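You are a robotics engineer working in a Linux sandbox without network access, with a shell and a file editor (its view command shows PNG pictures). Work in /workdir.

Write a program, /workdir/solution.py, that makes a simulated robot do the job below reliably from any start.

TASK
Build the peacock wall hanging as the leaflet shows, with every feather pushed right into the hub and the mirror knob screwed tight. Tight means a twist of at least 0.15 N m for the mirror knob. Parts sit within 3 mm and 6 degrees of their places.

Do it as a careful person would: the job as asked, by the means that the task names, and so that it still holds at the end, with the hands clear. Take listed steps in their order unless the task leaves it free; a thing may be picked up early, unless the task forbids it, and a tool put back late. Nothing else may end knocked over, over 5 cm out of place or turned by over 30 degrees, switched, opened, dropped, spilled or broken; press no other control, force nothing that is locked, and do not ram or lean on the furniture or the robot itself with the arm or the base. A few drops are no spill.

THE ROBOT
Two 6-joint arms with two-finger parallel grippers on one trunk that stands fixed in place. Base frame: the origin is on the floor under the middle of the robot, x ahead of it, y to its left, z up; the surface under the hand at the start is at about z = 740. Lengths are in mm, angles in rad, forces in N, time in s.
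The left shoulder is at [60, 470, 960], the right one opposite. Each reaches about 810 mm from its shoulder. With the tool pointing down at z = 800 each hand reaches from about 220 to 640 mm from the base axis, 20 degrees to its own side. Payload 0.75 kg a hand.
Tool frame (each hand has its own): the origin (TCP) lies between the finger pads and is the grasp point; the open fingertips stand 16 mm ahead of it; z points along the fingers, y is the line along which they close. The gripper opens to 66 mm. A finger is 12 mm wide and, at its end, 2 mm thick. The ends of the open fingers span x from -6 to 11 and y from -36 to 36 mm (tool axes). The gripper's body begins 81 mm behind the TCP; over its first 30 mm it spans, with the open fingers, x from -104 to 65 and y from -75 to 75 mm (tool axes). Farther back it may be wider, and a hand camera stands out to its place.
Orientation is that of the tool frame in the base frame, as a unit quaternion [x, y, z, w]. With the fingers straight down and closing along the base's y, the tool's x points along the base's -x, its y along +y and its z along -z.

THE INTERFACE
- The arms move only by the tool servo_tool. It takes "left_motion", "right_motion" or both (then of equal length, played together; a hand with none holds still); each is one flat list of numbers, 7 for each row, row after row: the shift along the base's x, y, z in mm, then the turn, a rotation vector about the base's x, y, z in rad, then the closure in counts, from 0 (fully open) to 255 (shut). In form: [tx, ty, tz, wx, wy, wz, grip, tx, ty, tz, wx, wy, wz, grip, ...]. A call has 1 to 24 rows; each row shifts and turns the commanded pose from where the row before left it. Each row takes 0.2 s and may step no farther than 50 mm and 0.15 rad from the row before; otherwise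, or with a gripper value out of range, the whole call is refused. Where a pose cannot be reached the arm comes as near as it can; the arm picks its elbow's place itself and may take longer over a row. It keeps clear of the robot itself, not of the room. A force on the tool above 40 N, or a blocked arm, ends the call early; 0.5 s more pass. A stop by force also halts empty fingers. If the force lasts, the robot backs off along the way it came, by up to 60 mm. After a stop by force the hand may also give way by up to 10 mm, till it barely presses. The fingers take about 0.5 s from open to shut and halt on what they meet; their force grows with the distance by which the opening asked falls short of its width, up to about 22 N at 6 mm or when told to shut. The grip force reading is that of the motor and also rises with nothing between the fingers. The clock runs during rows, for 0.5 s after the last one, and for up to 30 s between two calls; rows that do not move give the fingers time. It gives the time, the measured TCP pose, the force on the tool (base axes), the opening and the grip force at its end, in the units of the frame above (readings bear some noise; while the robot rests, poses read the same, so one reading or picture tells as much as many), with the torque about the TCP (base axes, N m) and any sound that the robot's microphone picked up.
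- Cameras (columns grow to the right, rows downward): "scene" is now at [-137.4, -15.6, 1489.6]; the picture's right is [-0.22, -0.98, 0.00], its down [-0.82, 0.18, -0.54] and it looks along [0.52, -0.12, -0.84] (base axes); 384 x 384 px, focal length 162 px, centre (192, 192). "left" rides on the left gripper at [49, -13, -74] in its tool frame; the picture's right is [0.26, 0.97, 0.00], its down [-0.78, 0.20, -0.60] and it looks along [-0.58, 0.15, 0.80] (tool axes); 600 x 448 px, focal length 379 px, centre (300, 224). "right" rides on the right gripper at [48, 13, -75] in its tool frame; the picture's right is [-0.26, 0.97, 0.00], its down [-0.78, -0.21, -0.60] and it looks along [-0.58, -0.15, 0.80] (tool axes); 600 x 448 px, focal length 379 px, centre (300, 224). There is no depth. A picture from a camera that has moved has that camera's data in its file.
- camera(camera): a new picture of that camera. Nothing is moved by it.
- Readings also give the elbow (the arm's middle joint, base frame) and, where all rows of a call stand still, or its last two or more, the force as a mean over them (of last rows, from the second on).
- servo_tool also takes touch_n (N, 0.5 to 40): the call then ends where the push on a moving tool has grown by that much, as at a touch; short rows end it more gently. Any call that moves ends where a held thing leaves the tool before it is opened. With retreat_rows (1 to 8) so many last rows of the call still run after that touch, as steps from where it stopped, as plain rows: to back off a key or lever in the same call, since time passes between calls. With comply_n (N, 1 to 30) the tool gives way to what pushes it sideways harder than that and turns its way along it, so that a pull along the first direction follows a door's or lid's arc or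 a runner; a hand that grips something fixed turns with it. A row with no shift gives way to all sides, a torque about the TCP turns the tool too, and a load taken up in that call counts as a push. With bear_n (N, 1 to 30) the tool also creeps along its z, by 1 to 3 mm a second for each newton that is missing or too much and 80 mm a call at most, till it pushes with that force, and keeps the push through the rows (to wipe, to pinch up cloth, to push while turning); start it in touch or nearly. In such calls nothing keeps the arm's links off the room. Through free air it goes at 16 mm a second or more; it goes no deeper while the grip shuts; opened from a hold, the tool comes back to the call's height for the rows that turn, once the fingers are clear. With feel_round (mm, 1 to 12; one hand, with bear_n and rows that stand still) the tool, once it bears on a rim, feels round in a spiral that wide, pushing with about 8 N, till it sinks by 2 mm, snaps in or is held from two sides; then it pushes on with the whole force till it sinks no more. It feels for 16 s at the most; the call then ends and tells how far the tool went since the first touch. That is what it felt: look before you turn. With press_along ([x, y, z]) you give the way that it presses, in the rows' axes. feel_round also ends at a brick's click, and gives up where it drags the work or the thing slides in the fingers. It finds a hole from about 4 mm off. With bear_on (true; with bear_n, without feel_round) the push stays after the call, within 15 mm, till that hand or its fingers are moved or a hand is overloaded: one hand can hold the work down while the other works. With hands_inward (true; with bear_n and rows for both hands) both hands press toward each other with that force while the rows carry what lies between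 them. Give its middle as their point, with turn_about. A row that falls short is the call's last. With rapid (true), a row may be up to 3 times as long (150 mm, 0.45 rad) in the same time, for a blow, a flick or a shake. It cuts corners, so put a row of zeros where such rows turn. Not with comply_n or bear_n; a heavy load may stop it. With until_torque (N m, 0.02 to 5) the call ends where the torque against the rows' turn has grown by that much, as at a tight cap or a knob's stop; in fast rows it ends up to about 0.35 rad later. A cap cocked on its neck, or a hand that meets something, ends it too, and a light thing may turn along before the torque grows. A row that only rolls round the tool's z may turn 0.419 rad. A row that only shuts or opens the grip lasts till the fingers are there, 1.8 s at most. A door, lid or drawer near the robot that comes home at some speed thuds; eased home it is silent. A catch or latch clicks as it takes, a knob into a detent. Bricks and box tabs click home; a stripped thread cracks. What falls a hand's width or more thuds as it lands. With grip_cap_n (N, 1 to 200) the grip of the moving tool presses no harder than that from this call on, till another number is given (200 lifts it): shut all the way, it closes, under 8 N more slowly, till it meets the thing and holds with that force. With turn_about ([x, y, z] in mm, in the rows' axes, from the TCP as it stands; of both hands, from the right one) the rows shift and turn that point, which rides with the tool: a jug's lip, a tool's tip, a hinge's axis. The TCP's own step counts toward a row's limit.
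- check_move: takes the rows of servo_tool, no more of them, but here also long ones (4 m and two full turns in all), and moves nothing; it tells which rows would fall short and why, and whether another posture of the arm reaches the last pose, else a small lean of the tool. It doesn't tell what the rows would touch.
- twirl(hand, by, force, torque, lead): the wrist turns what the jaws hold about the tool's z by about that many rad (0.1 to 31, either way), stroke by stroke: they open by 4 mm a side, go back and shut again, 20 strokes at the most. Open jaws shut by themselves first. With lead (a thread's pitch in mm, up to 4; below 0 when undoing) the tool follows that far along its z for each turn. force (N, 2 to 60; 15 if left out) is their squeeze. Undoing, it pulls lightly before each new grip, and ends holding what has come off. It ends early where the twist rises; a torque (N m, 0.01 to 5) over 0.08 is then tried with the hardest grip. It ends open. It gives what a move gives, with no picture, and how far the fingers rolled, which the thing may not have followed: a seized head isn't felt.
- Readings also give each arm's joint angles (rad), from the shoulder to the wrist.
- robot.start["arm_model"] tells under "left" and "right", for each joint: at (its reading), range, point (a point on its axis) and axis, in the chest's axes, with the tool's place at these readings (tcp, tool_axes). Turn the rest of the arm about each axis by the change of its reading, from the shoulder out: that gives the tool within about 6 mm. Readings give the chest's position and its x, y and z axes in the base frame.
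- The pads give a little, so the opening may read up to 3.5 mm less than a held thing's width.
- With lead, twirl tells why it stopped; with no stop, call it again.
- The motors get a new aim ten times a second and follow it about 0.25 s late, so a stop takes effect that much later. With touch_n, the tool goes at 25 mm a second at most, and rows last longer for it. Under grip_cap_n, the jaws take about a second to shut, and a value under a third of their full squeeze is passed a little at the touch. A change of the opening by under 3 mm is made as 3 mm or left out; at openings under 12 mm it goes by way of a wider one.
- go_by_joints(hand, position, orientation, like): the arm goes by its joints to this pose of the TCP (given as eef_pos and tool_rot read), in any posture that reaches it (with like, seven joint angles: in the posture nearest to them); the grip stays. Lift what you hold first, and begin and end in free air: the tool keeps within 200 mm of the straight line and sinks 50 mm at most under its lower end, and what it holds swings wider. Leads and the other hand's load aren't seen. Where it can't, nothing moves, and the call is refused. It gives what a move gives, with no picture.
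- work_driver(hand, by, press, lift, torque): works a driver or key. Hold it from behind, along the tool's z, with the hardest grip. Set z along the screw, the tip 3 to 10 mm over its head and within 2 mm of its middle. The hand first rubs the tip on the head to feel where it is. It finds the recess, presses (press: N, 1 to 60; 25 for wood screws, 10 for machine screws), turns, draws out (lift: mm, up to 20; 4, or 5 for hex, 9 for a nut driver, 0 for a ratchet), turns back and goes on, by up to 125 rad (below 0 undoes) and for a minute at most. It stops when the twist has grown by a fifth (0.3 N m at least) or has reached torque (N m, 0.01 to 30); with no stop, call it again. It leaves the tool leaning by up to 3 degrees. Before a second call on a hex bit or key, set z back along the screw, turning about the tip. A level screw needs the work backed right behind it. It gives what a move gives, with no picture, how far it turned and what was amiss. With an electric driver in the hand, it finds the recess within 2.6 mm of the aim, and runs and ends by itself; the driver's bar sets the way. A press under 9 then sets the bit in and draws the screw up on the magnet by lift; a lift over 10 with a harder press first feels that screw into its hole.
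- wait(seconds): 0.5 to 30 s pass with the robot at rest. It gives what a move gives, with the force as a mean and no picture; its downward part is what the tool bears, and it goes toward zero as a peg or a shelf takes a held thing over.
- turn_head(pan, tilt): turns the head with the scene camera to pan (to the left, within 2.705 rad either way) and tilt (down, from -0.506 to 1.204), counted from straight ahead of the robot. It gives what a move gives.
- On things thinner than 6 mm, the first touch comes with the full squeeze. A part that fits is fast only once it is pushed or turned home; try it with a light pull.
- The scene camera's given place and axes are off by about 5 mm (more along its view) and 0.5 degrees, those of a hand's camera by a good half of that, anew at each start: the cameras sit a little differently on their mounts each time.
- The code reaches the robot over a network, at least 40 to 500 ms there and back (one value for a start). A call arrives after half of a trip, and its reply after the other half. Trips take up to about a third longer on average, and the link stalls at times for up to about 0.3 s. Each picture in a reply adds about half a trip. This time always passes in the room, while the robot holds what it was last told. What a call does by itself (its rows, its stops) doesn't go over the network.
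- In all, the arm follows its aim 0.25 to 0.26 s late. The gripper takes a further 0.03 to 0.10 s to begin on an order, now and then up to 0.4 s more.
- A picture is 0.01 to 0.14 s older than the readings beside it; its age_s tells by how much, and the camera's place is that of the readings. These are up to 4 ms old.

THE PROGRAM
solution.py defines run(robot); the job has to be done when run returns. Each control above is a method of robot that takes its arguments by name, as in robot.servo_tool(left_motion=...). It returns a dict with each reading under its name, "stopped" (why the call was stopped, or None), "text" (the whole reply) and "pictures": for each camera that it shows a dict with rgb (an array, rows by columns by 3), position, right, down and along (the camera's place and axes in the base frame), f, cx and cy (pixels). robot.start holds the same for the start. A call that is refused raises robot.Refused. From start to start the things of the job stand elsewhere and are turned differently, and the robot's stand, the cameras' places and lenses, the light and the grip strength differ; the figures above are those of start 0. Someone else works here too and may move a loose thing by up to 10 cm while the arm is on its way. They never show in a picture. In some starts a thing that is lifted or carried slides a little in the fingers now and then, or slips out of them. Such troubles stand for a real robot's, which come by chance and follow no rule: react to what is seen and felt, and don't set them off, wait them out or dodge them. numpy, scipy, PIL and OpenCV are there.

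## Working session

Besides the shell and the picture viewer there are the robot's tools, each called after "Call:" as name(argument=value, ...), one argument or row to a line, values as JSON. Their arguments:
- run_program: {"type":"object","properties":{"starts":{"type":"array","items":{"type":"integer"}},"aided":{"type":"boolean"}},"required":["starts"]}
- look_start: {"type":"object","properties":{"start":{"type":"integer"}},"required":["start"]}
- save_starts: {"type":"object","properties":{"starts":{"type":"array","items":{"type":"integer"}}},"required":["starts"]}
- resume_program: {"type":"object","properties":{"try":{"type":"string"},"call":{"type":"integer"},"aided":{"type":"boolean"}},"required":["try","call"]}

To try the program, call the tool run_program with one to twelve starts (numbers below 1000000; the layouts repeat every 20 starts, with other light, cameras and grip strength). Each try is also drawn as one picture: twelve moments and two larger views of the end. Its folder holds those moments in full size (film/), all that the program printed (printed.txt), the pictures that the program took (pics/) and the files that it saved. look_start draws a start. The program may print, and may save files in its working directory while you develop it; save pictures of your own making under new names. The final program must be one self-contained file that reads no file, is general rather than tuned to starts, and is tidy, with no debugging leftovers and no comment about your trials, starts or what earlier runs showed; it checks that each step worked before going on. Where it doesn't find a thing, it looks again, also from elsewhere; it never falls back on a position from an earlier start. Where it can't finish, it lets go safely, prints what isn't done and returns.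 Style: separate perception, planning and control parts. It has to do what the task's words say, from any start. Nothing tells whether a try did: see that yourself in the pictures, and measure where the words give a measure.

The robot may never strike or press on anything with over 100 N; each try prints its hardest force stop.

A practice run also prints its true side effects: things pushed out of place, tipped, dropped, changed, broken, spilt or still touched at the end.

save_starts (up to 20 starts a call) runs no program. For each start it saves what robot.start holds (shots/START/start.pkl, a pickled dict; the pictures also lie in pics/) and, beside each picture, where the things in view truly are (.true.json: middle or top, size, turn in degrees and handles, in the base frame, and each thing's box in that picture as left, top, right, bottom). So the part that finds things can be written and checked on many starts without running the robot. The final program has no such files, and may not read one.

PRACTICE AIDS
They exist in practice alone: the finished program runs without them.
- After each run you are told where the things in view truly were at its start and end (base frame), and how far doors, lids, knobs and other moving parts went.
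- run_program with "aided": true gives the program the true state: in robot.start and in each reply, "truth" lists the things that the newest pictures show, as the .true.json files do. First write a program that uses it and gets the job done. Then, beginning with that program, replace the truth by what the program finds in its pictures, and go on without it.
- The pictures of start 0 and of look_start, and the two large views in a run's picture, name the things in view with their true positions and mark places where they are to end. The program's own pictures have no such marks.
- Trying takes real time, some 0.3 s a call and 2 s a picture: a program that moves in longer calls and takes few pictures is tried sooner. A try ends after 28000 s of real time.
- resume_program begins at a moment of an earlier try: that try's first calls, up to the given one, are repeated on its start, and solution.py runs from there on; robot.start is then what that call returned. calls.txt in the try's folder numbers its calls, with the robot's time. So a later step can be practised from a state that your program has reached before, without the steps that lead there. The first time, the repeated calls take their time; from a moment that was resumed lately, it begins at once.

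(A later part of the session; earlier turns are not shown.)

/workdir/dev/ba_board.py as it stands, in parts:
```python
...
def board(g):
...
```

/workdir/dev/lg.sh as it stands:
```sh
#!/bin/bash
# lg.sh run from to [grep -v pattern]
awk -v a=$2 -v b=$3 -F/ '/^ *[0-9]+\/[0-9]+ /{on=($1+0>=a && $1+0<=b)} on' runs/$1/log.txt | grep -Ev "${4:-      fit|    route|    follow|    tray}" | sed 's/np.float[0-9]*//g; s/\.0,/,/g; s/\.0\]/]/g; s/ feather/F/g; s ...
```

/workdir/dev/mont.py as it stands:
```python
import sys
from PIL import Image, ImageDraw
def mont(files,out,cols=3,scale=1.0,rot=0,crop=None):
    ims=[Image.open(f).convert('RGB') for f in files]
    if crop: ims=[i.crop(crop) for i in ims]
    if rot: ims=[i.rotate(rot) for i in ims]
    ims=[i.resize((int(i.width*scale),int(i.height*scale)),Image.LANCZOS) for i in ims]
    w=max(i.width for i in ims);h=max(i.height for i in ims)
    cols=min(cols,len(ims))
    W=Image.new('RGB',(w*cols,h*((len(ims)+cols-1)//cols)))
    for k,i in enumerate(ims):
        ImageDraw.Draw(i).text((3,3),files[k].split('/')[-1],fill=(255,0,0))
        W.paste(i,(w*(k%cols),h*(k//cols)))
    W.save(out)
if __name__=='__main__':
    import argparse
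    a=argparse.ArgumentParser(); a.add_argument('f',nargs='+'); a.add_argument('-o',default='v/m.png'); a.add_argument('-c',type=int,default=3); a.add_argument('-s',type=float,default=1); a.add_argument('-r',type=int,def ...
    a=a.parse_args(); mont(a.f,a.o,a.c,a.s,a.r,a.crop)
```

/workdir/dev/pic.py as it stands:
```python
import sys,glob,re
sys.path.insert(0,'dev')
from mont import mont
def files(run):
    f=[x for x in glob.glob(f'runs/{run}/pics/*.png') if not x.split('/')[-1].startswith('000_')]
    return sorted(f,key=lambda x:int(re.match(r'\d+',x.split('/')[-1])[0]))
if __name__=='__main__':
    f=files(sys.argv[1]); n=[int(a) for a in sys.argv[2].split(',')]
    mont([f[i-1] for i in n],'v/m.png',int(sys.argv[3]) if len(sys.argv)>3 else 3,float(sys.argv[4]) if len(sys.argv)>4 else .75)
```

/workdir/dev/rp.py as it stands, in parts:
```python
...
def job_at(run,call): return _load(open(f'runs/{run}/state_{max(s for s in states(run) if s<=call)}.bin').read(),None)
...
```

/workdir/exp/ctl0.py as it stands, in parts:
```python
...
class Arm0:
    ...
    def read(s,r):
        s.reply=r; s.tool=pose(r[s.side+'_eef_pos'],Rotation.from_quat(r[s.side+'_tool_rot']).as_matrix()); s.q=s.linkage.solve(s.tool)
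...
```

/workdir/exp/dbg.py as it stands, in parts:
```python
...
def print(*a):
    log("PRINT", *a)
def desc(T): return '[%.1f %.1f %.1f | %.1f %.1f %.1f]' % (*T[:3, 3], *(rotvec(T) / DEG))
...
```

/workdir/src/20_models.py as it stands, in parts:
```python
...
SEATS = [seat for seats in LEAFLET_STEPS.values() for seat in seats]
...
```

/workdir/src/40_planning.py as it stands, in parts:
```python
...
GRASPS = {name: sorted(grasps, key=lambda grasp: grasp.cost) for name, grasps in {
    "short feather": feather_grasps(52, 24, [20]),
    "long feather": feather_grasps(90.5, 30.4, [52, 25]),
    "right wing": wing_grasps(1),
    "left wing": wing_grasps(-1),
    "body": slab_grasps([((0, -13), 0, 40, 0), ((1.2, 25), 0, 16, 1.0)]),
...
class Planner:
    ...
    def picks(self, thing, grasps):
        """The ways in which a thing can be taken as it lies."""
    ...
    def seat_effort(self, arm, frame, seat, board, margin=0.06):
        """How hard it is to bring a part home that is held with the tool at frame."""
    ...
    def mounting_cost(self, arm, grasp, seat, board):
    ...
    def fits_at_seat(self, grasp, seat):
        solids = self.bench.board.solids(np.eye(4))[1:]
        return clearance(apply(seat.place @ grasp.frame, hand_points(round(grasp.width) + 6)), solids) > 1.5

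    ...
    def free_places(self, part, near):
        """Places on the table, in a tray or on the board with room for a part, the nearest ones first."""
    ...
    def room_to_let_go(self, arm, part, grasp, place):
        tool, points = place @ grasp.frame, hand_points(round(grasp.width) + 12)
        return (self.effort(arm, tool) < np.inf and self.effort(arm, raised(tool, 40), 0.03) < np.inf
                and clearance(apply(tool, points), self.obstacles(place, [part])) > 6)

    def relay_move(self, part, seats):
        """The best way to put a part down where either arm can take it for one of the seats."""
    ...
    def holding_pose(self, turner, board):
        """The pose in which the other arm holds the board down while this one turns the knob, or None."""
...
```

View /workdir/v/m.png

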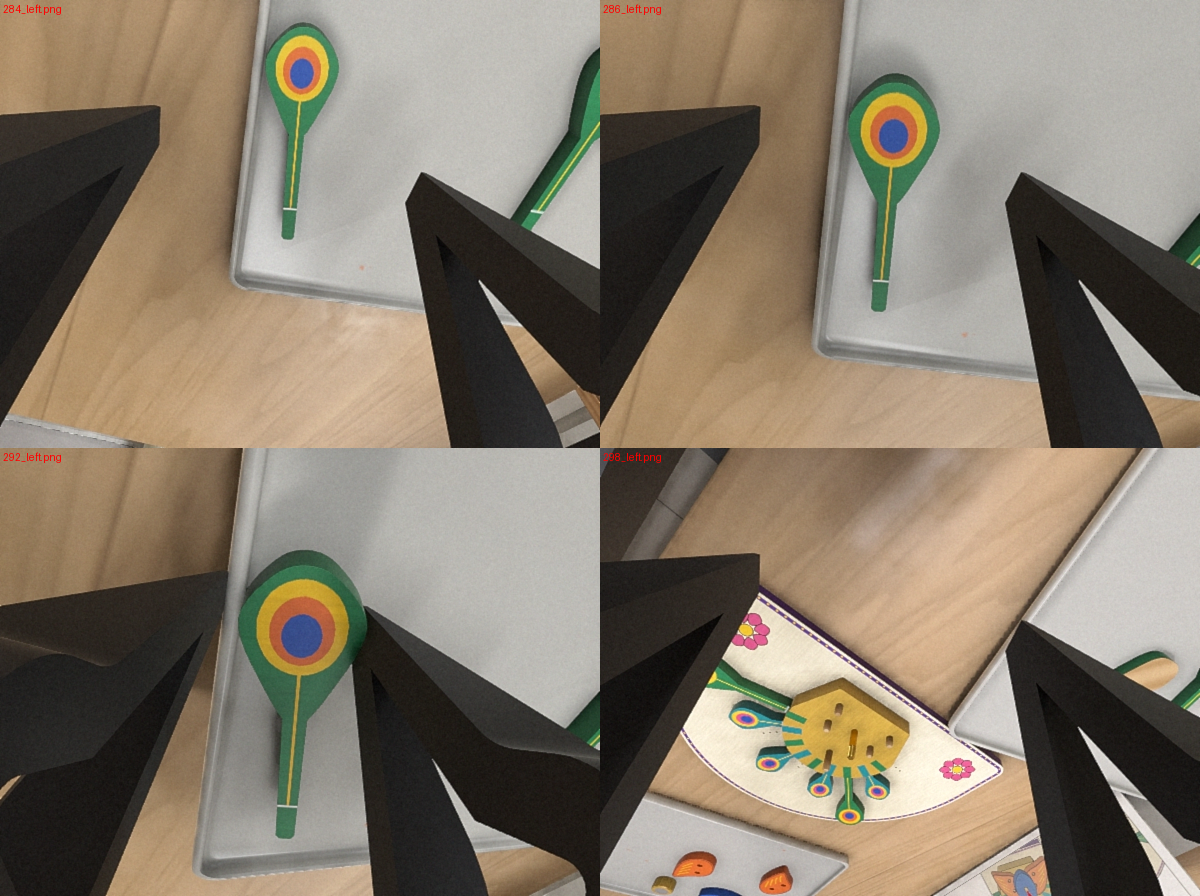

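```bash
cd /workdir && dev/lg.sh 027_start7 385 603 '      fit|route|follow|tray|in hand' 150 | head -120
```

```text
 385/117 check longF 122 140 180
 385/117 review 8 longF [-0.6 -0.4 -0.0 | 0.0 -0.0 -0.3] error 0.7
 387/118 check shortF 70 73 126
 387/118 review 0 shortF [1.0 -0.4 0.0 | -0.0 0.0 1.3] error 1.5
 387/118 check shortF 101 103 126
 387/118 review 1 shortF [0.4 -0.4 -0.0 | 0.0 0.0 2.5] error 1.3
 387/118 check shortF 96 100 126
 387/118 review 2 shortF [0.0 -0.3 -0.0 | 0.0 0.0 -0.1] error 0.7
 387/118 check shortF 78 96 126
 387/118 review 3 shortF [-0.5 -0.1 -0.0 | 0.0 0.0 -0.1] error 0.2
 387/118 check longF 150 159 180
 387/118 review 4 longF [-0.0 -0.4 -0.0 | 0.0 0.0 1.2] error 0.8
 387/118 check longF 49 54 180
 387/118 check longF 139 155 180
 387/118 review 6 longF [0.0 -0.3 -0.0 | 0.0 0.0 0.4] error 0.6
 387/118 check longF 133 149 180
 387/118 review 7 longF [-0.3 0.0 -0.0 | 0.0 0.0 -0.6] error 0.6
 387/118 check longF 134 150 180
 387/118 review 8 longF [-0.4 -0.3 -0.0 | -0.0 0.0 -0.4] error 0.7
 389/119 check longF 62 64 180
 389/119 review 5 longF [0.1 -0.1 -0.0 | 0.0 0.0 0.3] error 0.6
 389/119 MOVE right left wing [455.8 -292.7 744.7 | 0.0 0.0 158.6] w40 lean(-12 -16) cost 2.6 seat 10
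 392/120 observe [('left wing', [489, -287, 756], 159)]
 396/121 down [-0.6 1.6 -1.0 | 0.3 0.1 -0.1] 52
 397/121 grip 38.8 40
 403/123 sight [-4.5 0.1 50.1 | 0.2 0.8 -0.7] board moved [-0.8 -0.7 0.0 | 0.0 0.0 0.1]
 405/124 sight [0.7 1.7 13.5 | -0.3 0.6 -0.4] board moved [0.2 -0.2 0.0 | 0.0 0.0 0.1]
 407/125 sight [-0.3 -0.4 9.0 | 0.6 -0.5 -0.4] board moved [-0.3 0.6 -0.0 | 0.0 0.0 0.1]
 407/125 RETRY enter left wing
 409/126 sight [-1.1 0.0 13.0 | -0.4 -0.2 -0.4] board moved [-0.1 0.0 -0.0 | 0.0 0.0 -0.1]
 411/127 sight [-1.3 -0.3 9.2 | 1.0 -0.4 0.1] board moved [0.4 0.1 -0.0 | 0.0 0.0 -0]
 411/127 RETRY enter left wing
 413/128 sight [-0.7 0.9 11.5 | -0.2 -0.1 -0.2] board moved [-0.4 -0.0 -0.0 | 0.0 0.0 -0.1]
 415/129 sight [-1.2 -0.5 9.7 | 0.5 -0.3 -0.2] board moved [0.5 0.0 -0.0 | 0.0 0.0 0]
 415/129 RETRY enter left wing
 417/130 sight [-0.8 0.9 12.3 | 0.3 -0.1 -0.1] board moved [-0.1 -0.0 0.0 | 0.0 0.0 0]
 419/131 sight [-0.9 -0.8 9.9 | 0.5 -0.6 -0] board moved [-0.1 0.3 -0.0 | 0.0 0.0 0.1]
 419/131 RETRY enter left wing
 421/132 sight [2.3 1.3 12.6 | 0.6 -0.3 0] board moved [0.2 -0.5 0.0 | 0.0 0.0 -0.2]
 423/133 sight [1.5 -0.7 10.4 | 0.2 -0.4 0.2] board moved [-0.4 0.3 -0.0 | 0.0 0.0 0.1]
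 423/133 RETRY enter left wing
 425/134 sight [-0.3 0.4 12.3 | 0.5 -0.7 0.2] board moved [-0.1 -0.0 -0.0 | 0.0 0.0 0]
 427/135 sight [-1.4 -0.7 11.8 | 0.5 -0.4 0.1] board moved [0.2 -0.1 0.0 | 0.0 0.0 -0]
 427/135 RETRY enter left wing
 429/136 sight [-0.2 0.5 12.8 | -0.6 0.0 0] board moved [0.3 -0.2 -0.0 | 0.0 0.0 -0]
 431/137 sight [0.4 -1.5 9.7 | -1.6 0.1 0] board moved [-0.4 0.3 -0.0 | 0.0 0.0 0]
 431/137 RETRY enter left wing
 433/138 sight [0.3 -0.0 14.5 | 0.6 -0.1 -0.3] board moved [-0.1 -0.1 0.0 | 0.0 0.0 0]
 435/139 sight [2.3 0.5 10.9 | -0.0 0.4 0.1] board moved [0.3 0.1 -0.0 | 0.0 0.0 -0]
 435/139 RETRY enter left wing
 435/139 PRINT Setback: the left wing does not go in
 445/141 MOVE right left wing [499.9 -30.9 740.0 | 0.0 0.0 149.8] w42 lean(-16 -11) cost 2.2 seat 10
 447/142 observe [('left wing', [536, -31, 750], 150)]
 451/143 down [1.1 1.2 1.0 | 0.4 -0.4 0] 60
 452/143 grip 41.3 42
 457/145 sight [4.7 -3.9 51.1 | -1.4 0.9 -0.3] board moved [-0.9 -1.4 -0.0 | 0.0 0.0 0.3]
 459/146 sight [0.5 -0.5 13.9 | -0.3 0.4 0] board moved [-0.1 0.2 0.0 | 0.0 0.0 0.1]
 461/147 sight [-0.7 -3.0 8.4 | -1.9 0.9 -0.2] board moved [0.1 0.3 0.0 | 0.0 0.0 0.1]
 461/147 RETRY enter left wing
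 463/148 sight [1.3 -0.2 14.2 | 0.3 -0.4 -0.1] board moved [0.5 -0.5 -0.0 | 0.0 0.0 -0.1]
 465/149 sight [0.4 0.8 7.0 | -1.2 1.0 0] board moved [0.0 0.1 -0.0 | 0.0 0.0 0]
 465/149 RETRY enter left wing
 467/150 sight [0.9 0.1 14.5 | 0.9 -0.5 0.1] board moved [-0.3 0.4 -0.0 | 0.0 0.0 0.2]
 469/151 sight [0.0 0.3 4.2 | -1.6 0.9 0.1] board moved [-0.1 -0.2 0.0 | 0.0 0.0 0]
 471/152 sight [0.5 -0.3 -1.4 | -0.8 0.7 0.3] board moved [0.6 -0.5 -0.0 | 0.0 0.0 -0.5]
 476/153 check left wing 78 104 120
 476/153 review 10 left wing [-0.0 -0.2 -0.3 | -0.3 0.8 -0] error 0.4
 476/153 MOVE right right wing [616.6 -264.2 744.9 | -0.0 -0.0 -116.9] w40 lean(0 0) cost 6.8 [276.2 -89.5 740.0 | 0.0 0.0 -30]
 478/154 observe [('right wing', [585, -286, 754], -117)]
 482/155 down [3.0 -0.2 1.2 | 0.1 -0.5 0.1] 58
 483/155 grip 43.4 40
 483/155 PRINT Setback: the fingers missed the right wing
 486/155 MOVE right right wing [613.8 -264.7 744.4 | -0.0 -0.0 -116.7] w40 lean(-0 -0) cost 5.1 [276.2 -89.5 740.0 | 0.0 0.0 -30]
 488/156 observe [('right wing', [584, -287, 754], -115)]
 492/157 down [-0.1 2.3 2.1 | 0.2 0.1 0.3] 58
 493/157 grip 44.8 40
 493/157 PRINT Setback: the fingers missed the right wing
 496/157 MOVE right right wing [613.0 -265.8 744.8 | -0.0 -0.0 -115.1] w40 lean(-6 8) cost 5.6 [276.2 -89.5 740.0 | 0.0 0.0 -30]
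 498/158 observe [('right wing', [581, -288, 755], -115)]
 502/159 down [-0.1 -1.1 -0.3 | -0.1 -0.0 -0.2] 58
 503/159 grip 45.5 40
 503/159 PRINT Setback: the fingers missed the right wing
 506/159 MOVE right right wing [609.9 -265.7 744.8 | -0.0 -0.0 -114.6] w40 lean(-6 8) cost 5.6 [276.2 -89.5 740.0 | 0.0 0.0 -30]
 508/160 observe [('right wing', [582, -289, 755], -116)]
 512/161 down [-1.6 -0.5 -2.0 | -0.2 0.9 -0.2] 58
 513/161 grip 45.8 40
 513/161 PRINT Setback: the fingers missed the right wing
 516/161 MOVE right right wing [610.8 -268.4 745.0 | -0.0 -0.0 -115.3] w40 lean(-4 -3) cost 5.9 [276.2 -89.5 740.0 | 0.0 0.0 -30]
 518/162 observe [('right wing', [581, -293, 755], -115)]
 522/163 down [-0.2 -0.8 0.6 | -0.2 0.3 -0] 58
 523/163 grip 39.2 40
 532/165 MOVE left right wing [277.1 -88.7 740.0 | 0.0 0.0 -30.3] w40 lean(6 -8) cost 0.5 seat 9
 535/166 observe [('right wing', [293, -119, 753], -29)]
 539/167 down [0.7 -1.5 2.2 | -0.5 -0.3 -0.1] 58
 540/167 grip 39.2 40
 545/169 sight [-2.1 0.1 48.6 | -0.8 0.2 0.3] board moved [0.3 -0.3 -0.0 | 0.0 0.0 -0.1]
 547/170 sight [-0.8 -0.7 16.0 | -0.3 0.7 -0.1] board moved [-0.8 -0.2 -0.1 | 0.0 0.0 0.2]
 549/171 sight [0.6 -1.2 3.8 | -0.9 0.1 0] board moved [0.4 0.1 -0.0 | 0.0 0.0 -0.1]
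 551/172 sight [0.6 -1.3 0.3 | -1.1 -0.6 -0.1] board moved [0.0 -0.2 -0.0 | 0.0 0.0 -0]
 556/173 check right wing 81 107 120
 556/173 review 9 right wing [-0.1 -0.3 -0.8 | -0.3 -0.8 -0.2] error 0.5
 558/174 check shortF 77 80 126
 558/174 review 0 shortF [1.3 -0.3 0.0 | -0.0 -0.0 1.4] error 1.9
 558/174 check shortF 101 103 126
 558/174 review 1 shortF [0.6 -0.5 -0.0 | 0.0 0.0 2.6] error 1.5
 558/174 check shortF 95 100 126
 558/174 review 2 shortF [0.2 -0.3 -0.0 | 0.0 0.0 -0] error 0.8
 558/174 check shortF 80 96 126
 558/174 review 3 shortF [-0.3 -0.1 -0.0 | 0.0 0.0 0] error 0.2
 558/174 check longF 151 161 180
 558/174 review 4 longF [0.4 -0.3 0.0 | 0.0 -0.0 1.3] error 1.3
 558/174 check longF 55 59 180
 558/174 review 5 longF [0.4 -0.1 -0.0 | 0.0 -0.0 0.4] error 1.0
 558/174 check longF 146 155 180
 558/174 review 6 longF [0.4 -0.3 -0.0 | 0.0 0.0 0.6] error 1.0
 558/174 check longF 132 150 180
 558/174 review 7 longF [0.2 0.0 -0.0 | 0.0 0.0 -0.5] error 0.8
 558/174 check longF 135 150 180
 558/174 review 8 longF [-0.1 -0.3 -0.0 | 0.0 0.0 -0.3] error 0.7
 558/174 check right wing 98 110 120
```

```bash
cd /workdir && cat dev/rp.py; ls runs/027_start7 | tr '\n' ' '; dev/lg.sh 027_start7 590 603 '      fit|route|follow|tray|in hand|check|review' 200; cat > /tmp/a.py <<'EOF'
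exec(open('dev/rp.py').read())
job=job_at('027_start7',594)
P,B=job.planner,job.bench
print(desc(B.board.place),[(p.shape.name,desc(p.place)) for p in B.loose],desc(B.leaflet.place))
seat=SEATS[12]; g=GRASPS['knob'][0]
for arm in P.arms:
    print(arm.side,arm.offsets,P.seat_effort(arm,g.frame,seat,B.board.place),P.holding_pose(arm,B.board.place) is not None)
print(len(P.picks(B.loose[0],GRASPS['knob'])))
EOF
python3 /tmp/a.py
```

```text
exec(open('dev/lib.py').read())
import io, zlib, base64, re
sys.path.insert(0,'dev')
from pic import files
def st(v): return '[%.1f %.1f %.1f | %.1f %.1f %.1f]' % (*v[:3], *(v[3:] / DEG))
def gd(g): return 'w%.0f lean(%.0f %.0f)' % (g.width, *np.degrees(np.arcsin(g.frame[:2, 2])))
_CALLS=[0,0]
_d=open('exp/dbg.py').read(); exec(_d[_d.index('def _names'):_d.index('_SHOTS = {}')])
def states(run): return sorted(int(re.findall(r'\d+',f)[-1]) for f in glob.glob(f'runs/{run}/state_*.bin'))
def job_at(run,call): return _load(open(f'runs/{run}/state_{max(s for s in states(run) if s<=call)}.bin').read(),None)
def shot(run,n,job,opening=66):
    f=files(run)[n-1]; side='left' if 'left' in f else 'right'; arm=[a for a in job.hands if a.side==side][0]
    S=start_of(int(run.split('start')[1])%20); p=Picture(loadpic(f)); p.arm=arm
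    given=inverse(arm.linkage.forward(joints_of(S[side+'_joint angles'])))@Picture(S['pictures'][side]).read_pose
    p.joints=arm.linkage.solve(p.read_pose@inverse(given)); blockf(p,job.vision.mounts[arm],opening); return p
calls.txt film film.png log.txt pics printed.txt solution.py state_109.bin state_133.bin state_157.bin state_182.bin state_207.bin state_224.bin state_249.bin state_266.bin state_290.bin state_308.bin state_31.bin state_333.bin state_346.bin state_361.bin state_389.bin state_445.bin state_45.bin state_476.bin state_486.bin state_496.bin state_506.bin state_516.bin state_532.bin state_558.bin state_58.bin state_592.bin state_594.bin state_596.bin state_598.bin state_600.bin state_72.bin state_85.bin truth.pkl  592/187 board cost 4.0 [(4.1, [0, -20]), (4.1, [0, 20])]
 594/188 board cost 4.0 [(4.1, [0, -20]), (4.1, [0, 20])]
 594/188 PRINT Setback: no part for the next seat is in reach
 594/188 board cost 4.0 [(4.1, [0, -20]), (4.1, [0, 20])]
 596/189 board cost 4.0 [(4.1, [0, -20]), (4.1, [0, 20])]
 596/189 PRINT Setback: no part for the next seat is in reach
 596/189 board cost 4.0 [(4.1, [0, -20]), (4.1, [0, 20])]
 598/190 board cost 4.0 [(4.1, [0, -20]), (4.1, [0, 20])]
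 598/190 PRINT Setback: no part for the next seat is in reach
 598/190 board cost 4.0 [(4.1, [0, -20]), (4.1, [0, 20])]
 600/191 board cost 4.0 [(4.1, [0, -20]), (4.1, [0, 20])]
 600/191 PRINT Setback: no part for the next seat is in reach
 600/191 board cost 4.0 [(4.1, [0, -20]), (4.1, [0, 20])]
 602/192 board cost 4.0 [(4.1, [0, -20]), (4.1, [0, 20])]
 602/192 PRINT Giving up: no part for the next seat is in reach
 603/192 PRINT Not done: the mirror knob.
[371.7 77.8 751.1 | 0.0 0.0 176.3] [('knob', '[474.0 -441.7 743.8 | 0.0 0.0 0.0]')] [710.0 -20.0 740.0 | 0.0 0.0 0.0]
left [ 0.02 -0.    0.   -0.02 -0.02 -0.02] 0.0 True
right [ 0.03  0.    0.   -0.1   0.01  0.  ] inf False
73
```

```bash
cd /workdir && dev/lg.sh 027_start12 500 1194 '      fit|route|follow|tray|in hand|check|review|sight' 150 | awk '/right wing/{f=1} f' | head -50
```

```text
 568/188 MOVE right right wing [638.7 -372.8 745.3 | -0.0 -0.0 -171.4] w44 lean(-10 3) cost 3.2 seat 9
 570/189 observe [('right wing', [627, -316, 756], -169), ('knob', [502, -391, 758], 0)]
 570/189 RETRY approach
 570/189 MOVE right right wing [660.9 -326.5 745.8 | -0.0 -0.0 -168.5] w44 lean(-10 3) cost 1.2 seat 9
 572/190 observe [('right wing', [626, -316, 755], -168)]
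 576/191 down [0.7 -1.0 7.5 | -0.7 -0.5 0.2] 62
 576/191 PRINT Setback: the fingers did not get round the right wing
 577/191 MOVE right right wing [660.1 -326.8 745.4 | -0.0 -0.0 -168.3] w44 lean(-19 6) cost 2.4 seat 9
 579/192 observe [('right wing', [626, -316, 755], -168)]
 583/193 down [3.8 0.9 7.6 | 0.1 -0.9 0] 62
 583/193 PRINT Setback: the fingers did not get round the right wing
 584/193 MOVE right right wing [660.4 -326.6 745.8 | -0.0 -0.0 -168.4] w44 lean(-19 6) cost 2.4 seat 9
 586/194 observe [('right wing', [627, -317, 755], -169)]
 590/195 down [1.5 3.8 8.2 | 0.6 -0.5 0.5] 62
 590/195 PRINT Setback: the fingers did not get round the right wing
 591/195 MOVE right right wing [660.7 -326.9 745.5 | -0.0 -0.0 -168.4] w44 lean(-10 3) cost 2.7 seat 9
 593/196 observe [('right wing', [626, -316, 755], -168)]
 597/197 down [0.6 1.5 8.2 | -0.2 -0.4 0.1] 62
 597/197 PRINT Setback: the fingers did not get round the right wing
 598/197 MOVE right right wing [660.0 -326.8 744.8 | -0.0 -0.0 -168.4] w44 lean(-19 6) cost 3.9 seat 9
 600/198 observe [('right wing', [626, -316, 755], -168)]
 604/199 down [0.7 0.5 7.8 | -0.2 -0.5 0] 62
 604/199 PRINT Setback: the fingers did not get round the right wing
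 605/199 MOVE right right wing [660.7 -327.0 745.2 | -0.0 -0.0 -168.3] w44 lean(-19 6) cost 3.9 seat 9
 607/200 observe [('right wing', [627, -316, 754], -169)]
 611/201 down [3.2 3.2 8.6 | 0.7 -0.7 0.8] 62
 611/201 PRINT Setback: the fingers did not get round the right wing
 612/201 MOVE right right wing [660.4 -326.8 745.1 | -0.0 -0.0 -168.4] w44 lean(-10 3) cost 4.2 seat 9
 614/202 observe [('right wing', [626, -316, 755], -168)]
 618/203 down [3.4 0.9 8.8 | 0.3 -0.9 0.2] 62
 618/203 PRINT Setback: the fingers did not get round the right wing
 619/203 MOVE right right wing [660.3 -326.5 744.8 | -0.0 -0.0 -168.3] w40 lean(-6 8) cost 5.1 [318.8 -180.5 740.0 | 0.0 0.0 150]
 621/204 observe [('right wing', [626, -316, 755], -168)]
 625/205 down [1.6 0.3 7.6 | -0.4 -0.3 0.1] 58
 625/205 PRINT Setback: the fingers did not get round the right wing
 626/205 MOVE right right wing [661.0 -326.7 745.2 | -0.0 -0.0 -168.2] w40 lean(-6 8) cost 5.1 [318.8 -180.5 740.0 | 0.0 0.0 150]
 629/206 observe [('right wing', [628, -317, 754], -168)]
 633/207 down [-0.1 2.8 8.6 | 0.6 -0.3 0.5] 58
 633/207 PRINT Setback: the fingers did not get round the right wing
 634/207 MOVE right right wing [661.0 -327.0 744.9 | -0.0 -0.0 -168] w44 lean(-19 6) cost 5.4 seat 9
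 637/208 observe [('right wing', [627, -317, 755], -168)]
 641/209 down [3.3 -1.2 7.6 | 0.1 -0.8 -0.6] 62
 641/209 PRINT Setback: the fingers did not get round the right wing
 642/209 MOVE right right wing [661.1 -327.2 745.2 | -0.0 -0.0 -168.2] w44 lean(-19 6) cost 5.4 seat 9
 644/210 observe [('right wing', [628, -317, 755], -169)]
 644/210 RETRY approach
 644/210 MOVE right right wing [661.9 -327.7 744.5 | -0.0 -0.0 -169] w40 lean(-4 -3) cost 5.4 [318.8 -180.5 740.0 | 0.0 0.0 150]
 646/211 observe [('right wing', [627, -317, 755], -168)]
 646/211 RETRY approach
 646/211 MOVE right right wing [661.3 -326.8 745.3 | -0.0 -0.0 -168.3] w44 lean(-19 6) cost 5.7 seat 9
```

```bash
cd /workdir && grep -E "tray" runs/027_start12/log.txt | awk -F/ '$1>20' | grep -v "\[4[78][0-9]" | cut -c1-90 | head -24; python3 dev/pic.py 027_start12 189,190,191 3 .7; cat >> /tmp/a.py <<'EOF'
part=B.loose[0]; print(B.front)
n=0
picks=P.picks(part,GRASPS['knob'])
for place in P.free_places(part,np.array([B.front,0,0])):
    l=[P.room_to_let_go(P.arms[0],part,g,place) for g in GRASPS['knob'] if g.final]; r=[P.room_to_let_go(p.arm,part,p.grasp,place) for p in picks]
    if n<25: print(place[:3,3],sum(l),sum(r))
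    n+=1
print(n, P.relay_move(part,[seat]), [P.fits_at_seat(g,seat) for g in GRASPS['knob'] if g.final], [P.mounting_cost(P.arms[0],g,seat,B.board.place) for g in GRASPS['knob'] if g.final])
EOF
python3 /tmp/a.py | tail -28
```

```text
  27/012     tray 170 190 [511.9 -363.9 741.1 | 0.0 0.0 -5.0]
  29/013     tray 94 98 [510.2 -364.6 741.1 | 0.0 0.0 -5.0]
  31/014     tray 121 125 [511.2 -364.0 741.0 | 0.0 0.0 -4.9]
  38/017     tray 38 39 [510.2 -373.1 741.1 | 0.0 0.0 -5.6]
  46/021     tray 68 74 [506.6 -369.7 741.1 | 0.0 0.0 -5.3]
  48/022     tray 143 162 [510.7 -369.7 740.7 | 0.0 0.0 -5.7]
  59/027     tray 68 71 [508.1 -364.8 740.7 | 0.0 0.0 -5.4]
  61/028     tray 78 80 [512.0 -365.6 740.7 | 0.0 0.0 -5.5]
  63/029     tray 67 70 [509.0 -365.1 740.7 | 0.0 0.0 -5.4]
  65/030     tray 92 106 [511.9 -365.0 740.6 | 0.0 0.0 -5.4]
  67/031     tray 64 66 [511.1 -364.6 740.7 | 0.0 0.0 -5.3]
  71/033     tray 125 129 [517.6 -364.6 740.7 | 0.0 0.0 -5.3]
  73/034     tray 27 29 [510.7 -364.2 740.8 | 0.0 0.0 -5.5]
 153/055     tray 41 42 [512.0 -365.1 740.6 | 0.0 0.0 -5.5]
 200/072     tray 40 44 [512.4 -365.9 740.6 | 0.0 0.0 -5.5]
 223/080     tray 65 66 [510.9 -362.7 740.5 | 0.0 0.0 -5.7]
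 225/081     tray 126 131 [511.6 -364.6 740.2 | 0.0 0.0 -5.4]
 262/092     tray 124 129 [512.1 -364.1 740.5 | 0.0 0.0 -5.4]
 272/095     tray 0 40 [512.1 -364.1 740.5 | 0.0 0.0 -5.4]
 274/096     tray 0 41 [512.1 -364.1 740.5 | 0.0 0.0 -5.4]
 277/097     tray 91 93 [527.6 -334.4 740.6 | 0.0 0.0 -2.8]
 280/098     tray 83 90 [532.9 -324.5 741.0 | 0.0 0.0 -2.7]
 283/099     tray 137 162 [531.3 -333.9 739.8 | 0.0 0.0 -2.7]
 288/101     tray 106 111 [535.7 -324.4 740.1 | 0.0 0.0 -2.7]
73
265.0
[295. -90. 740.] 0 47
[325. -90. 740.] 0 23
[ 295. -120.  740.] 0 46
[ 325. -120.  740.] 0 56
[ 355. -120.  740.] 0 66
[ 295. -150.  740.] 0 49
[ 325. -150.  740.] 0 58
[ 385. -120.  740.] 0 69
[ 355. -150.  740.] 0 66
[ 295. -180.  740.] 0 49
[295. 180. 740.] 11 0
[ 325. -180.  740.] 0 60
[325. 180. 740.] 12 0
[ 385. -150.  740.] 0 70
[ 415. -120.  740.] 0 65
[ 355. -180.  740.] 0 67
[355. 180. 740.] 12 0
[445. -90. 740.] 0 55
[ 295. -210.  740.] 0 48
[ 415. -150.  740.] 0 70
[ 385. -180.  740.] 0 67
[385. 180. 740.] 6 0
[ 445. -120.  740.] 0 61
[ 325. -210.  740.] 0 60
[ 355. -210.  740.] 0 65
241 None [np.True_, np.True_, np.True_, np.True_, np.True_, np.True_, np.True_, np.True_, np.True_, np.True_, np.True_, np.True_] [0.0, np.float64(0.0), np.float64(0.0), np.float64(0.0), np.float64(0.0), np.float64(0.0), np.float64(0.0), 0.0, 0.0, 0.0, 0.0, 0.0]
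```

View /workdir/v/m.png

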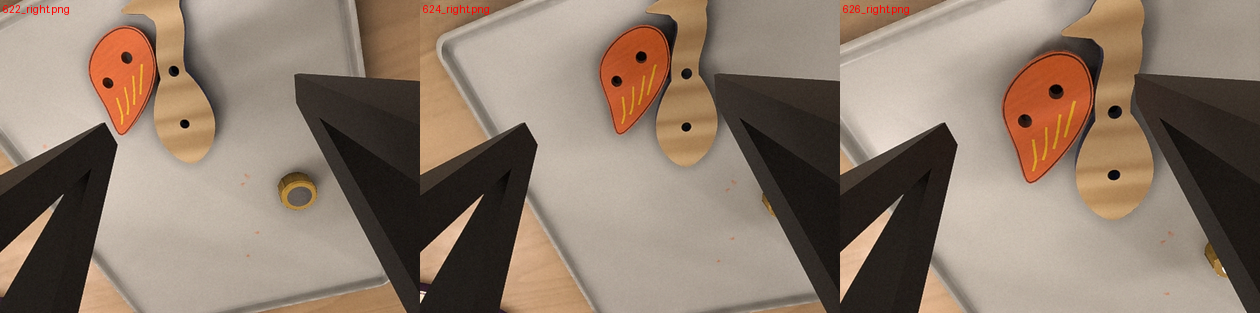

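```bash
cd /workdir && dev/lg.sh 027_start12 222 292 '      fit|follow|check|review' 170 | tail -52; python3 dev/pic.py 027_start12 81,92,93,94,97,98 3 .7
```

```text
 239/086 in hand 82 95 [0.1 0.2 0.1 | 0.1 0.3 -0.2] 22.9
 239/086 sight [12.0 -0.0 -1.0 | 0.1 -3.1 0.5] board moved [-0.0 -0.2 -0.0 | 0.0 0.0 -0.2]
 242/087 in hand 74 87 [0.5 -0.9 2.6 | -0.3 2.6 1] 22.6
 242/087 sight [-1.6 0.4 -1.2 | 0.1 -2.2 -1.1] board moved [-0.2 3.1 -0.0 | 0.0 0.0 0.2]
 247/088 board cost 24.0 [(0.2, [-40, -20]), (0.2, [-20, -40])]
 247/088 MOVE right board [412.3 3.7 749.9 | -0.0 -0.0 -176.2] w6 lean(0 0) cost 0.0 [372.3 -16.3 749.9 | -0.0 -0.0 -176.2]
 247/088 route 0 inf 24
 253/090 down [-2.1 -0.0 0.7 | -0.2 0.4 -0.1] 24
 254/090 grip 5.6 6
 260/091 dragged [372.4 -20.1 749.8 | -0.0 -0.0 -174.2]
 260/091 MOVE right shortF [445.9 -258.5 745.0 | 0.0 0.0 163.7] w24 lean(0 -0) cost 0.5 seat 3
 260/091 route 0 inf 24
 262/092 tray 124 129 [512.1 -364.1 740.5 | 0.0 0.0 -5.4]
 262/092 observe [('shortF', [415, -249, 755], 163), ('left wing', [481, -315, 755], -5)]
 266/093 down [2.6 0.6 1.8 | 0.6 -0.5 0] 42
 267/093 grip 26.4 24
 269/094 in hand 109 115 [-0.4 -7.1 -0.3 | 0.9 -0.3 6.8] 26.7
 269/094 route 0 inf 24
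 270/094 PRINT Setback: the shortF has slipped out
 270/094 route 0 inf 24
 272/095 tray 65 67 [486.3 274.3 739.9 | 0.0 0.0 3.8]
 272/095 tray 0 40 [512.1 -364.1 740.5 | 0.0 0.0 -5.4]
 272/095 observe []
 272/095 route 0 inf 24
 274/096 tray 69 71 [486.6 274.0 739.9 | 0.0 0.0 3.7]
 274/096 tray 0 41 [512.1 -364.1 740.5 | 0.0 0.0 -5.4]
 274/096 observe []
 274/096 route 0 inf 24
 275/096 route 0 inf 24
 277/097 tray 51 52 [482.4 265.3 739.9 | 0.0 0.0 3.4]
 277/097 tray 91 93 [527.6 -334.4 740.6 | 0.0 0.0 -2.8]
 277/097 observe []
 277/097 route 0 inf 24
 278/097 route 0 inf 24
 280/098 tray 83 90 [532.9 -324.5 741.0 | 0.0 0.0 -2.7]
 280/098 observe [('left wing', [503, -280, 755], 2), ('knob', [506, -390, 758], 0), ('right wing', [630, -315, 755], -169)]
 280/098 route 0 inf 24
 281/098 route 0 inf 24
 283/099 tray 137 162 [531.3 -333.9 739.8 | 0.0 0.0 -2.7]
 283/099 observe []
 283/099 route 0 inf 24
 285/100 tray 64 66 [482.6 264.3 739.9 | 0.0 0.0 3.5]
 285/100 observe []
 285/100 route 0 inf 24
 286/100 route 0 inf 24
 288/101 tray 53 53 [481.6 277.4 740.0 | 0.0 0.0 4.2]
 288/101 tray 106 111 [535.7 -324.4 740.1 | 0.0 0.0 -2.7]
 288/101 observe [('shortF', [322, -249, 750], 45)]
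 288/101 route 0 inf 24
 290/102 MOVE right shortF [299.1 -271.6 740.1 | 0.0 0.0 44.6] w24 lean(0 -0) cost 0.5 seat 3
 290/102 route 0 inf 24
 292/103 observe [('shortF', [321, -249, 750], 44)]
```

View /workdir/v/m.png

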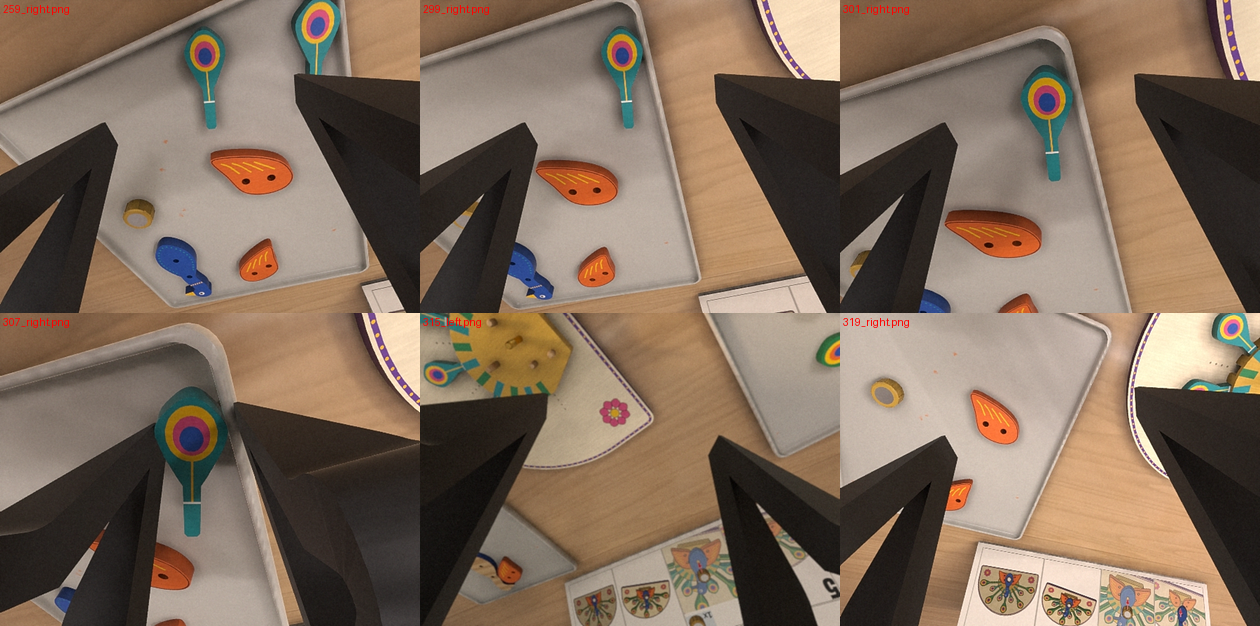

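```bash
cd /workdir && X='      fit|follow|check|review|tray|route'; dev/lg.sh 027_start2 468 505 "$X" 150; echo; dev/lg.sh 027_start6 780 812 "$X" 150; echo; dev/lg.sh 027_start11 258 345 "$X" 150; cat runs/027_*/log.txt | grep "  grip" | awk '{d=$(NF-1)-$NF; printf "%s %.0f\n",$NF,d}' | sort -n | uniq -c | awk '{a[$2]=a[$2]" "$3":"$1} END{for(k in a)print k,a[k]}'
```

```text
 471/148 MOVE right body [440.4 -342.6 745.7 | -0.0 -0.0 -96.6] w40 lean(0 -0) cost 0.0 seat 11
 474/149 observe [('knob', [349, -333, 758], 0), ('body', [453, -347, 756], -97)]
 478/150 down [-2.4 -0.2 -0.9 | -0.0 0.4 -0.1] 58
 479/150 grip 38.9 40
 480/150 STOP time: 803.4
left_eef_pos: [281.6, 468.4, 960.2]
left_tool_rot: [0.008, 1, 0.003, 0.01]
left_ft_force: [0.6, 0.1, -0.1]
left_wrist_torque: [-0.02, 0.07, -0.01]
left_gripper_width: 65.7
left_gripper_force: 0.0
left_joint angles: [0.01, -0.414, 0, 2.32, -0.005, 1.215, -0.003]
left_elbow: [-6.1, 471, 1259]
right_eef_pos: [417.9, -347, 804.1]
right_tool_rot: [0.997, -0.073, -0.01, 0.004]
right_ft_force: [-2.1, -0.2, 1.5]
right_wrist_torque: [-0.05, 0.09, -0.06]
right_gripper_width: 33.7
right_gripper_force: 0.0
right_joint angles: [0.332, 0.391, 0, 1.96, 0, 0.812, -2.665]
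right_elbow: [220.1, -415.2, 1214.8]
right joints allow a turn about the tool's z of: [5.585, -0.349]
chest position: [-0.1, 0.3, 960]
chest axes: [[1, 0, 0], [0, 1, 0], [0, 0, 1]]
head pan, tilt: [0.002, 0.909]
stopped in row 5 (right hand): the held thing left the tool; the commanded pose is now the measured one
 480/150 PRINT Setback: stopped in row 5 (right hand): the held thing left the tool; the commanded pose is now the measured one
 484/151 observe [('knob', [352, -333, 759], 0), ('body', [453, -345, 755], -96)]
 484/151 MOVE right body [438.2 -342.5 745.5 | -0.0 -0.0 -96.3] w40 lean(0 -0) cost 0.0 seat 11
 486/152 observe [('body', [451, -346, 756], -96), ('knob', [349, -333, 758], 0)]
 490/153 down [-0.9 -0.6 -0.2 | 0.0 -0.0 0.2] 58
 491/153 grip 38.9 40
 492/153 STOP time: 826.1
left_eef_pos: [281.7, 468.4, 960.4]
left_tool_rot: [0.008, 1, 0.003, 0.011]
left_ft_force: [1.1, 0.6, -0.8]
left_wrist_torque: [0.01, 0.02, 0.05]
left_gripper_width: 65.7
left_gripper_force: 0.0
left_joint angles: [0.01, -0.414, 0, 2.32, -0.005, 1.213, -0.003]
left_elbow: [-6.1, 471, 1259]
right_eef_pos: [416.6, -347, 819.9]
right_tool_rot: [0.997, -0.073, -0.008, 0.006]
right_ft_force: [0.2, 0.1, 0.2]
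right_wrist_torque: [-0.06, 0.04, 0]
right_gripper_width: 34.0
right_gripper_force: 0.2
right_joint angles: [0.333, 0.351, 0, 1.957, -0.005, 0.853, -2.658]
right_elbow: [209.9, -418, 1221.1]
right joints allow a turn about the tool's z of: [5.585, -0.349]
chest position: [-0.1, 0.3, 960]
chest axes: [[1, 0, 0], [0, 1, 0], [0, 0, 1]]
head pan, tilt: [0.002, 0.909]
stopped in row 6 (right hand): the held thing left the tool; the commanded pose is now the measured one
 492/153 PRINT Setback: stopped in row 6 (right hand): the held thing left the tool; the commanded pose is now the measured one
 496/154 observe [('knob', [351, -333, 759], 0), ('body', [447, -345, 755], -96)]
 496/154 MOVE right body [432.6 -342.6 745.3 | -0.0 -0.0 -95.8] w40 lean(0 -0) cost 0.0 seat 11
 498/155 observe [('knob', [349, -333, 758], 0), ('body', [446, -345, 756], -96)]
 502/156 down [-1.5 0.1 -0.7 | 0.1 0.4 0] 58
 503/156 grip 38.9 40
 505/157 in hand 84 109 [-0.5 -0.1 0.4 | -0.1 -0.7 0.1] 38.9

 782/179 knob [0.1 -0.2 -0.3 | -0.4 0.3 0] board moved [-0.4 -0.1 -0.0 | 0.0 0.0 0.1]
 783/179 down [-0.8 0.8 -0.4 | 0.8 0.9 -0.3]
 785/179 roll 0.15 twist 0.24 [-5.3, 5.1, 1.3] 25.9 [0.2 -0.1 0.0 | 0.7 0.5 0.2]
 786/179 roll 0.30 twist 0.16 [5.9, -5.4, -4.9] 25.9 [0.4 0.6 0.1 | 0.7 0.5 0]
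 787/179 roll 0.45 twist 0.04 [6.6, -4.5, -3.7] 25.2 [0.8 0.9 0.3 | 0.8 0.3 0.3]
 788/179 roll 0.60 twist 0.21 [7, -4.1, -4.8] 24.7 [0.9 1.2 0.0 | 0.7 0.3 0.5]
 789/179 roll 0.75 twist 0.35 [5.8, -2.9, -1.6] 25.0 [1.6 1.9 0.4 | 0.9 -0.0 1]
 790/179 roll 0.90 twist 0.28 [8, -4, -2.8] 25.7 [2.5 3.4 0.1 | 0.9 -0.4 0.7]
 791/179 roll 1.05 twist 0.15 [6.4, -0.1, -3.9] 24.5 [4.8 5.4 0.2 | 1.2 -0.8 0.8]
 794/179 STOP time: 1331.9
left_eef_pos: [387, 197.1, 808.3]
left_tool_rot: [-0.49, 0.871, 0.016, 0.018]
left_ft_force: [2.8, -1.3, 0.2]
left_wrist_torque: [0.06, 0.08, 0]
left_gripper_width: 14.2
left_gripper_force: 0.4
left_joint angles: [0.716, 0.497, 0, 1.749, -0.056, 0.913, 1.773]
left_elbow: [206.9, 341.9, 1195]
right_eef_pos: [282.7, -464.4, 958.4]
right_tool_rot: [-0.059, 0.998, 0.011, 0.012]
right_ft_force: [-0.9, 0, -1]
right_wrist_torque: [0.04, -0.09, 0]
right_gripper_width: 0.0
right_gripper_force: 18.8
right_joint angles: [0.005, -0.408, 0, 2.323, 0.024, 1.204, -0.122]
right_elbow: [-4.9, -470.1, 1258.9]
left joints allow a turn about the tool's z of: [4.712, -1.222]
chest position: [-0.2, 0, 960.1]
chest axes: [[1, 0, 0], [0, 1, 0], [0, 0, 1]]
head pan, tilt: [0, 0.908]
stopped in row 1 (left hand): the held thing left the tool; the commanded pose is now the measured one
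 794/179 PRINT Setback: stopped in row 1 (left hand): the held thing left the tool; the commanded pose is now the measured one
 800/181 RETRY refit shortF
 800/181 RETRY refit longF
 800/181 RETRY refit longF
 802/182 MOVE left shortF [351.7 129.0 751.1 | -0.0 -0.0 -127] w24 lean(0 -0) cost 0.1 seat 0
 804/183 observe [('shortF', [333, 104, 760], -127), ('longF', [290, 104, 760], -143)]
 808/184 down [-0.3 -0.1 -0.3 | 0.0 -0.0 0.1] 36
 809/184 grip 22.8 24
 810/185 in hand 83 109 [0.2 -0.3 -0.4 | 0.6 -0.0 0.5] 22.8
 810/185 sight [14.7 -0.1 -0.5 | 0.4 -0.2 -1.3] board moved [-0.2 -0.4 -0.0 | 0.0 0.0 -0.2]

 260/082 MOVE left longF [336.9 433.9 745.1 | -0.0 -0.0 -100] w30 lean(0 -0) cost 0.0 seat 8
 263/083 observe [('longF', [327, 383, 755], -100)]
 267/084 down [0.2 0.1 -0.3 | -0.3 -0.0 0] 48
 268/084 grip 28.8 30.4
 269/084 STOP time: 450.6
left_eef_pos: [332.3, 342.6, 812.1]
left_tool_rot: [-0.697, 0.716, -0.036, -0.008]
left_ft_force: [0.6, -0.5, 0.1]
left_wrist_torque: [0.07, 0.02, -0.01]
left_gripper_width: 23.9
left_gripper_force: 0.0
left_joint angles: [0.408, 0.15, 0, 2.328, 0.077, 0.604, 1.89]
left_elbow: [155.1, 428.8, 1247.9]
right_eef_pos: [284.2, -476.2, 958.4]
right_tool_rot: [-0.01, 1, -0.017, 0.02]
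right_ft_force: [1.1, -0.1, -0.2]
right_wrist_torque: [0.02, -0.01, 0]
right_gripper_width: 32.5
right_gripper_force: 0.1
right_joint angles: [0.003, -0.415, 0, 2.328, -0.038, 1.189, -0.003]
right_elbow: [-7, -470, 1259]
left joints allow a turn about the tool's z of: [4.887, -1.047]
chest position: [-0, -0.1, 959.9]
chest axes: [[1, 0, 0], [0, 1, 0], [0, 0, 1]]
head pan, tilt: [0.002, 0.908]
stopped in row 5 (left hand): the held thing left the tool; the commanded pose is now the measured one
 269/084 PRINT Setback: stopped in row 5 (left hand): the held thing left the tool; the commanded pose is now the measured one
 273/085 observe [('longF', [328, 381, 754], -100), ('longF', [442, 365, 754], -99)]
 273/085 MOVE left longF [564.7 394.1 744.6 | -0.0 -0.0 -99.6] w30 lean(0 -0) cost 0.0 seat 8
 275/086 observe [('longF', [556, 342, 755], -100), ('longF', [442, 362, 755], -100)]
 279/087 down [0.0 0.2 0.6 | -0.0 -0.1 -0.1] 48
 280/087 grip 28.8 30.4
 282/088 in hand 140 142 [0.4 0.4 0.7 | -0.0 0.8 -0.2] 28.8
 285/089 in hand 130 142 [0.0 0.0 -0.0 | -0.1 0.0 -0] 28.8
 285/089 sight [30.8 -0.9 64.2 | -0.2 0.3 0.2] board moved [-0.0 0.2 0.0 | 0.0 0.0 0.1]
 287/090 in hand 126 142 [0.0 0.1 -0.0 | -0.1 0.0 -0] 28.8
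 287/090 sight [31.5 -0.2 8.3 | -0.2 -2.3 -0] board moved [-0.1 0.4 0.0 | 0.0 0.0 -0.1]
 289/091 in hand 119 139 [-0.0 0.1 -1.2 | -0.1 -0.7 -0.1] 28.8
 289/091 sight [11.5 -0.6 -0.3 | -0.4 -1.9 0.2] board moved [0.2 0.3 0.0 | 0.0 0.0 0.1]
 292/092 in hand 124 133 [0.0 -0.2 0.9 | 0.1 0.5 0.1] 28.8
 292/092 sight [-1.6 -0.1 -0.3 | -0.2 -0.4 0.3] board moved [-0.2 -0.1 0.0 | 0.0 0.0 -0.2]
 297/093 MOVE left longF [336.9 432.9 744.2 | -0.0 -0.0 -99.6] w30 lean(10 -0) cost 1.1 seat 4
 299/094 observe [('longF', [328, 380, 755], -100)]
 303/095 down [1.4 -0.2 0.3 | -0.1 0.0 0.2] 48
 304/095 grip 28.8 30.4
 306/096 in hand 132 134 [0.6 2.4 0.5 | -0.4 1.0 -2.5] 28.8
 308/096 STOP time: 512.7
left_eef_pos: [413.3, 145.3, 851.4]
left_tool_rot: [0.711, -0.693, 0.083, 0.082]
left_ft_force: [-0.4, -0.4, -0.6]
left_wrist_torque: [0.05, 0.01, 0]
left_gripper_width: 24.2
left_gripper_force: 0.1
left_joint angles: [0.668, 0.48, 0, 1.628, 0.232, 0.897, 2.133]
left_elbow: [210, 350.9, 1199.1]
right_eef_pos: [284.2, -476.2, 958.4]
right_tool_rot: [-0.009, 1, -0.017, 0.02]
right_ft_force: [-0.1, -0.1, 0]
right_wrist_torque: [0, -0.03, 0.02]
right_gripper_width: 32.5
right_gripper_force: 0.1
right_joint angles: [0.003, -0.415, 0, 2.328, -0.038, 1.189, -0.003]
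right_elbow: [-7, -470, 1259]
left joints allow a turn about the tool's z of: [5.061, -0.873]
chest position: [-0, -0.1, 959.9]
chest axes: [[1, 0, 0], [0, 1, 0], [0, 0, 1]]
head pan, tilt: [0.002, 0.908]
stopped in row 6 (left hand): the held thing left the tool; the commanded pose is now the measured one
 308/096 PRINT Setback: stopped in row 6 (left hand): the held thing left the tool; the commanded pose is now the measured one
 311/097 observe []
 311/097 MOVE left longF [452.1 413.7 744.9 | -0.0 -0.0 -100.4] w30 lean(10 -0) cost 1.1 seat 4
 313/098 observe [('longF', [442, 362, 755], -100)]
 317/099 down [1.3 -0.4 1.0 | -0.3 -0.3 0.2] 48
 318/099 grip 28.8 30.4
 320/100 in hand 134 136 [-0.3 1.0 0.2 | 0.5 0.9 -1.5] 28.8
 322/101 in hand 124 141 [-0.1 4.1 1.9 | 0.6 1.1 -2.5] 28.8
 322/101 sight [29.8 -5.8 62.8 | 0.3 -0.8 2.5] board moved [-0.0 -0.4 0.0 | 0.0 0.0 -0]
 324/102 in hand 127 141 [0.1 0.0 -0.0 | 0.1 0.1 -0] 28.8
 324/102 sight [31.1 -0.8 6.4 | -0.2 -2.6 0.4] board moved [0.1 -0.3 -0.0 | 0.0 0.0 -0]
 326/103 in hand 116 137 [0.1 0.1 -0.3 | 0.2 -0.2 -0.1] 28.8
 326/103 sight [11.2 -0.3 -0.6 | 0.0 -2.5 -0] board moved [-0.0 -0.4 0.0 | 0.0 0.0 0.1]
 329/104 in hand 114 132 [-0.1 0.6 0.9 | -0.0 0.5 -0.4] 28.8
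 329/104 sight [-1.7 -0.1 -0.0 | 0.2 -0.2 0.8] board moved [-0.3 1.2 0.0 | 0.0 0.0 -0.2]
 336/106 observe []
 338/107 observe []
 340/108 observe []
 342/109 observe []
 344/110 observe []
30.4  -2:65 2:1
6  -0:36 -1:11
7  -1:9
16  0:1
24  -1:50 -2:7 2:1
27  -1:7 -2:1
40  -1:28 3:1 5:1 6:2
42  -1:2 -7:1 4:1
44  -0:1 -7:1
```

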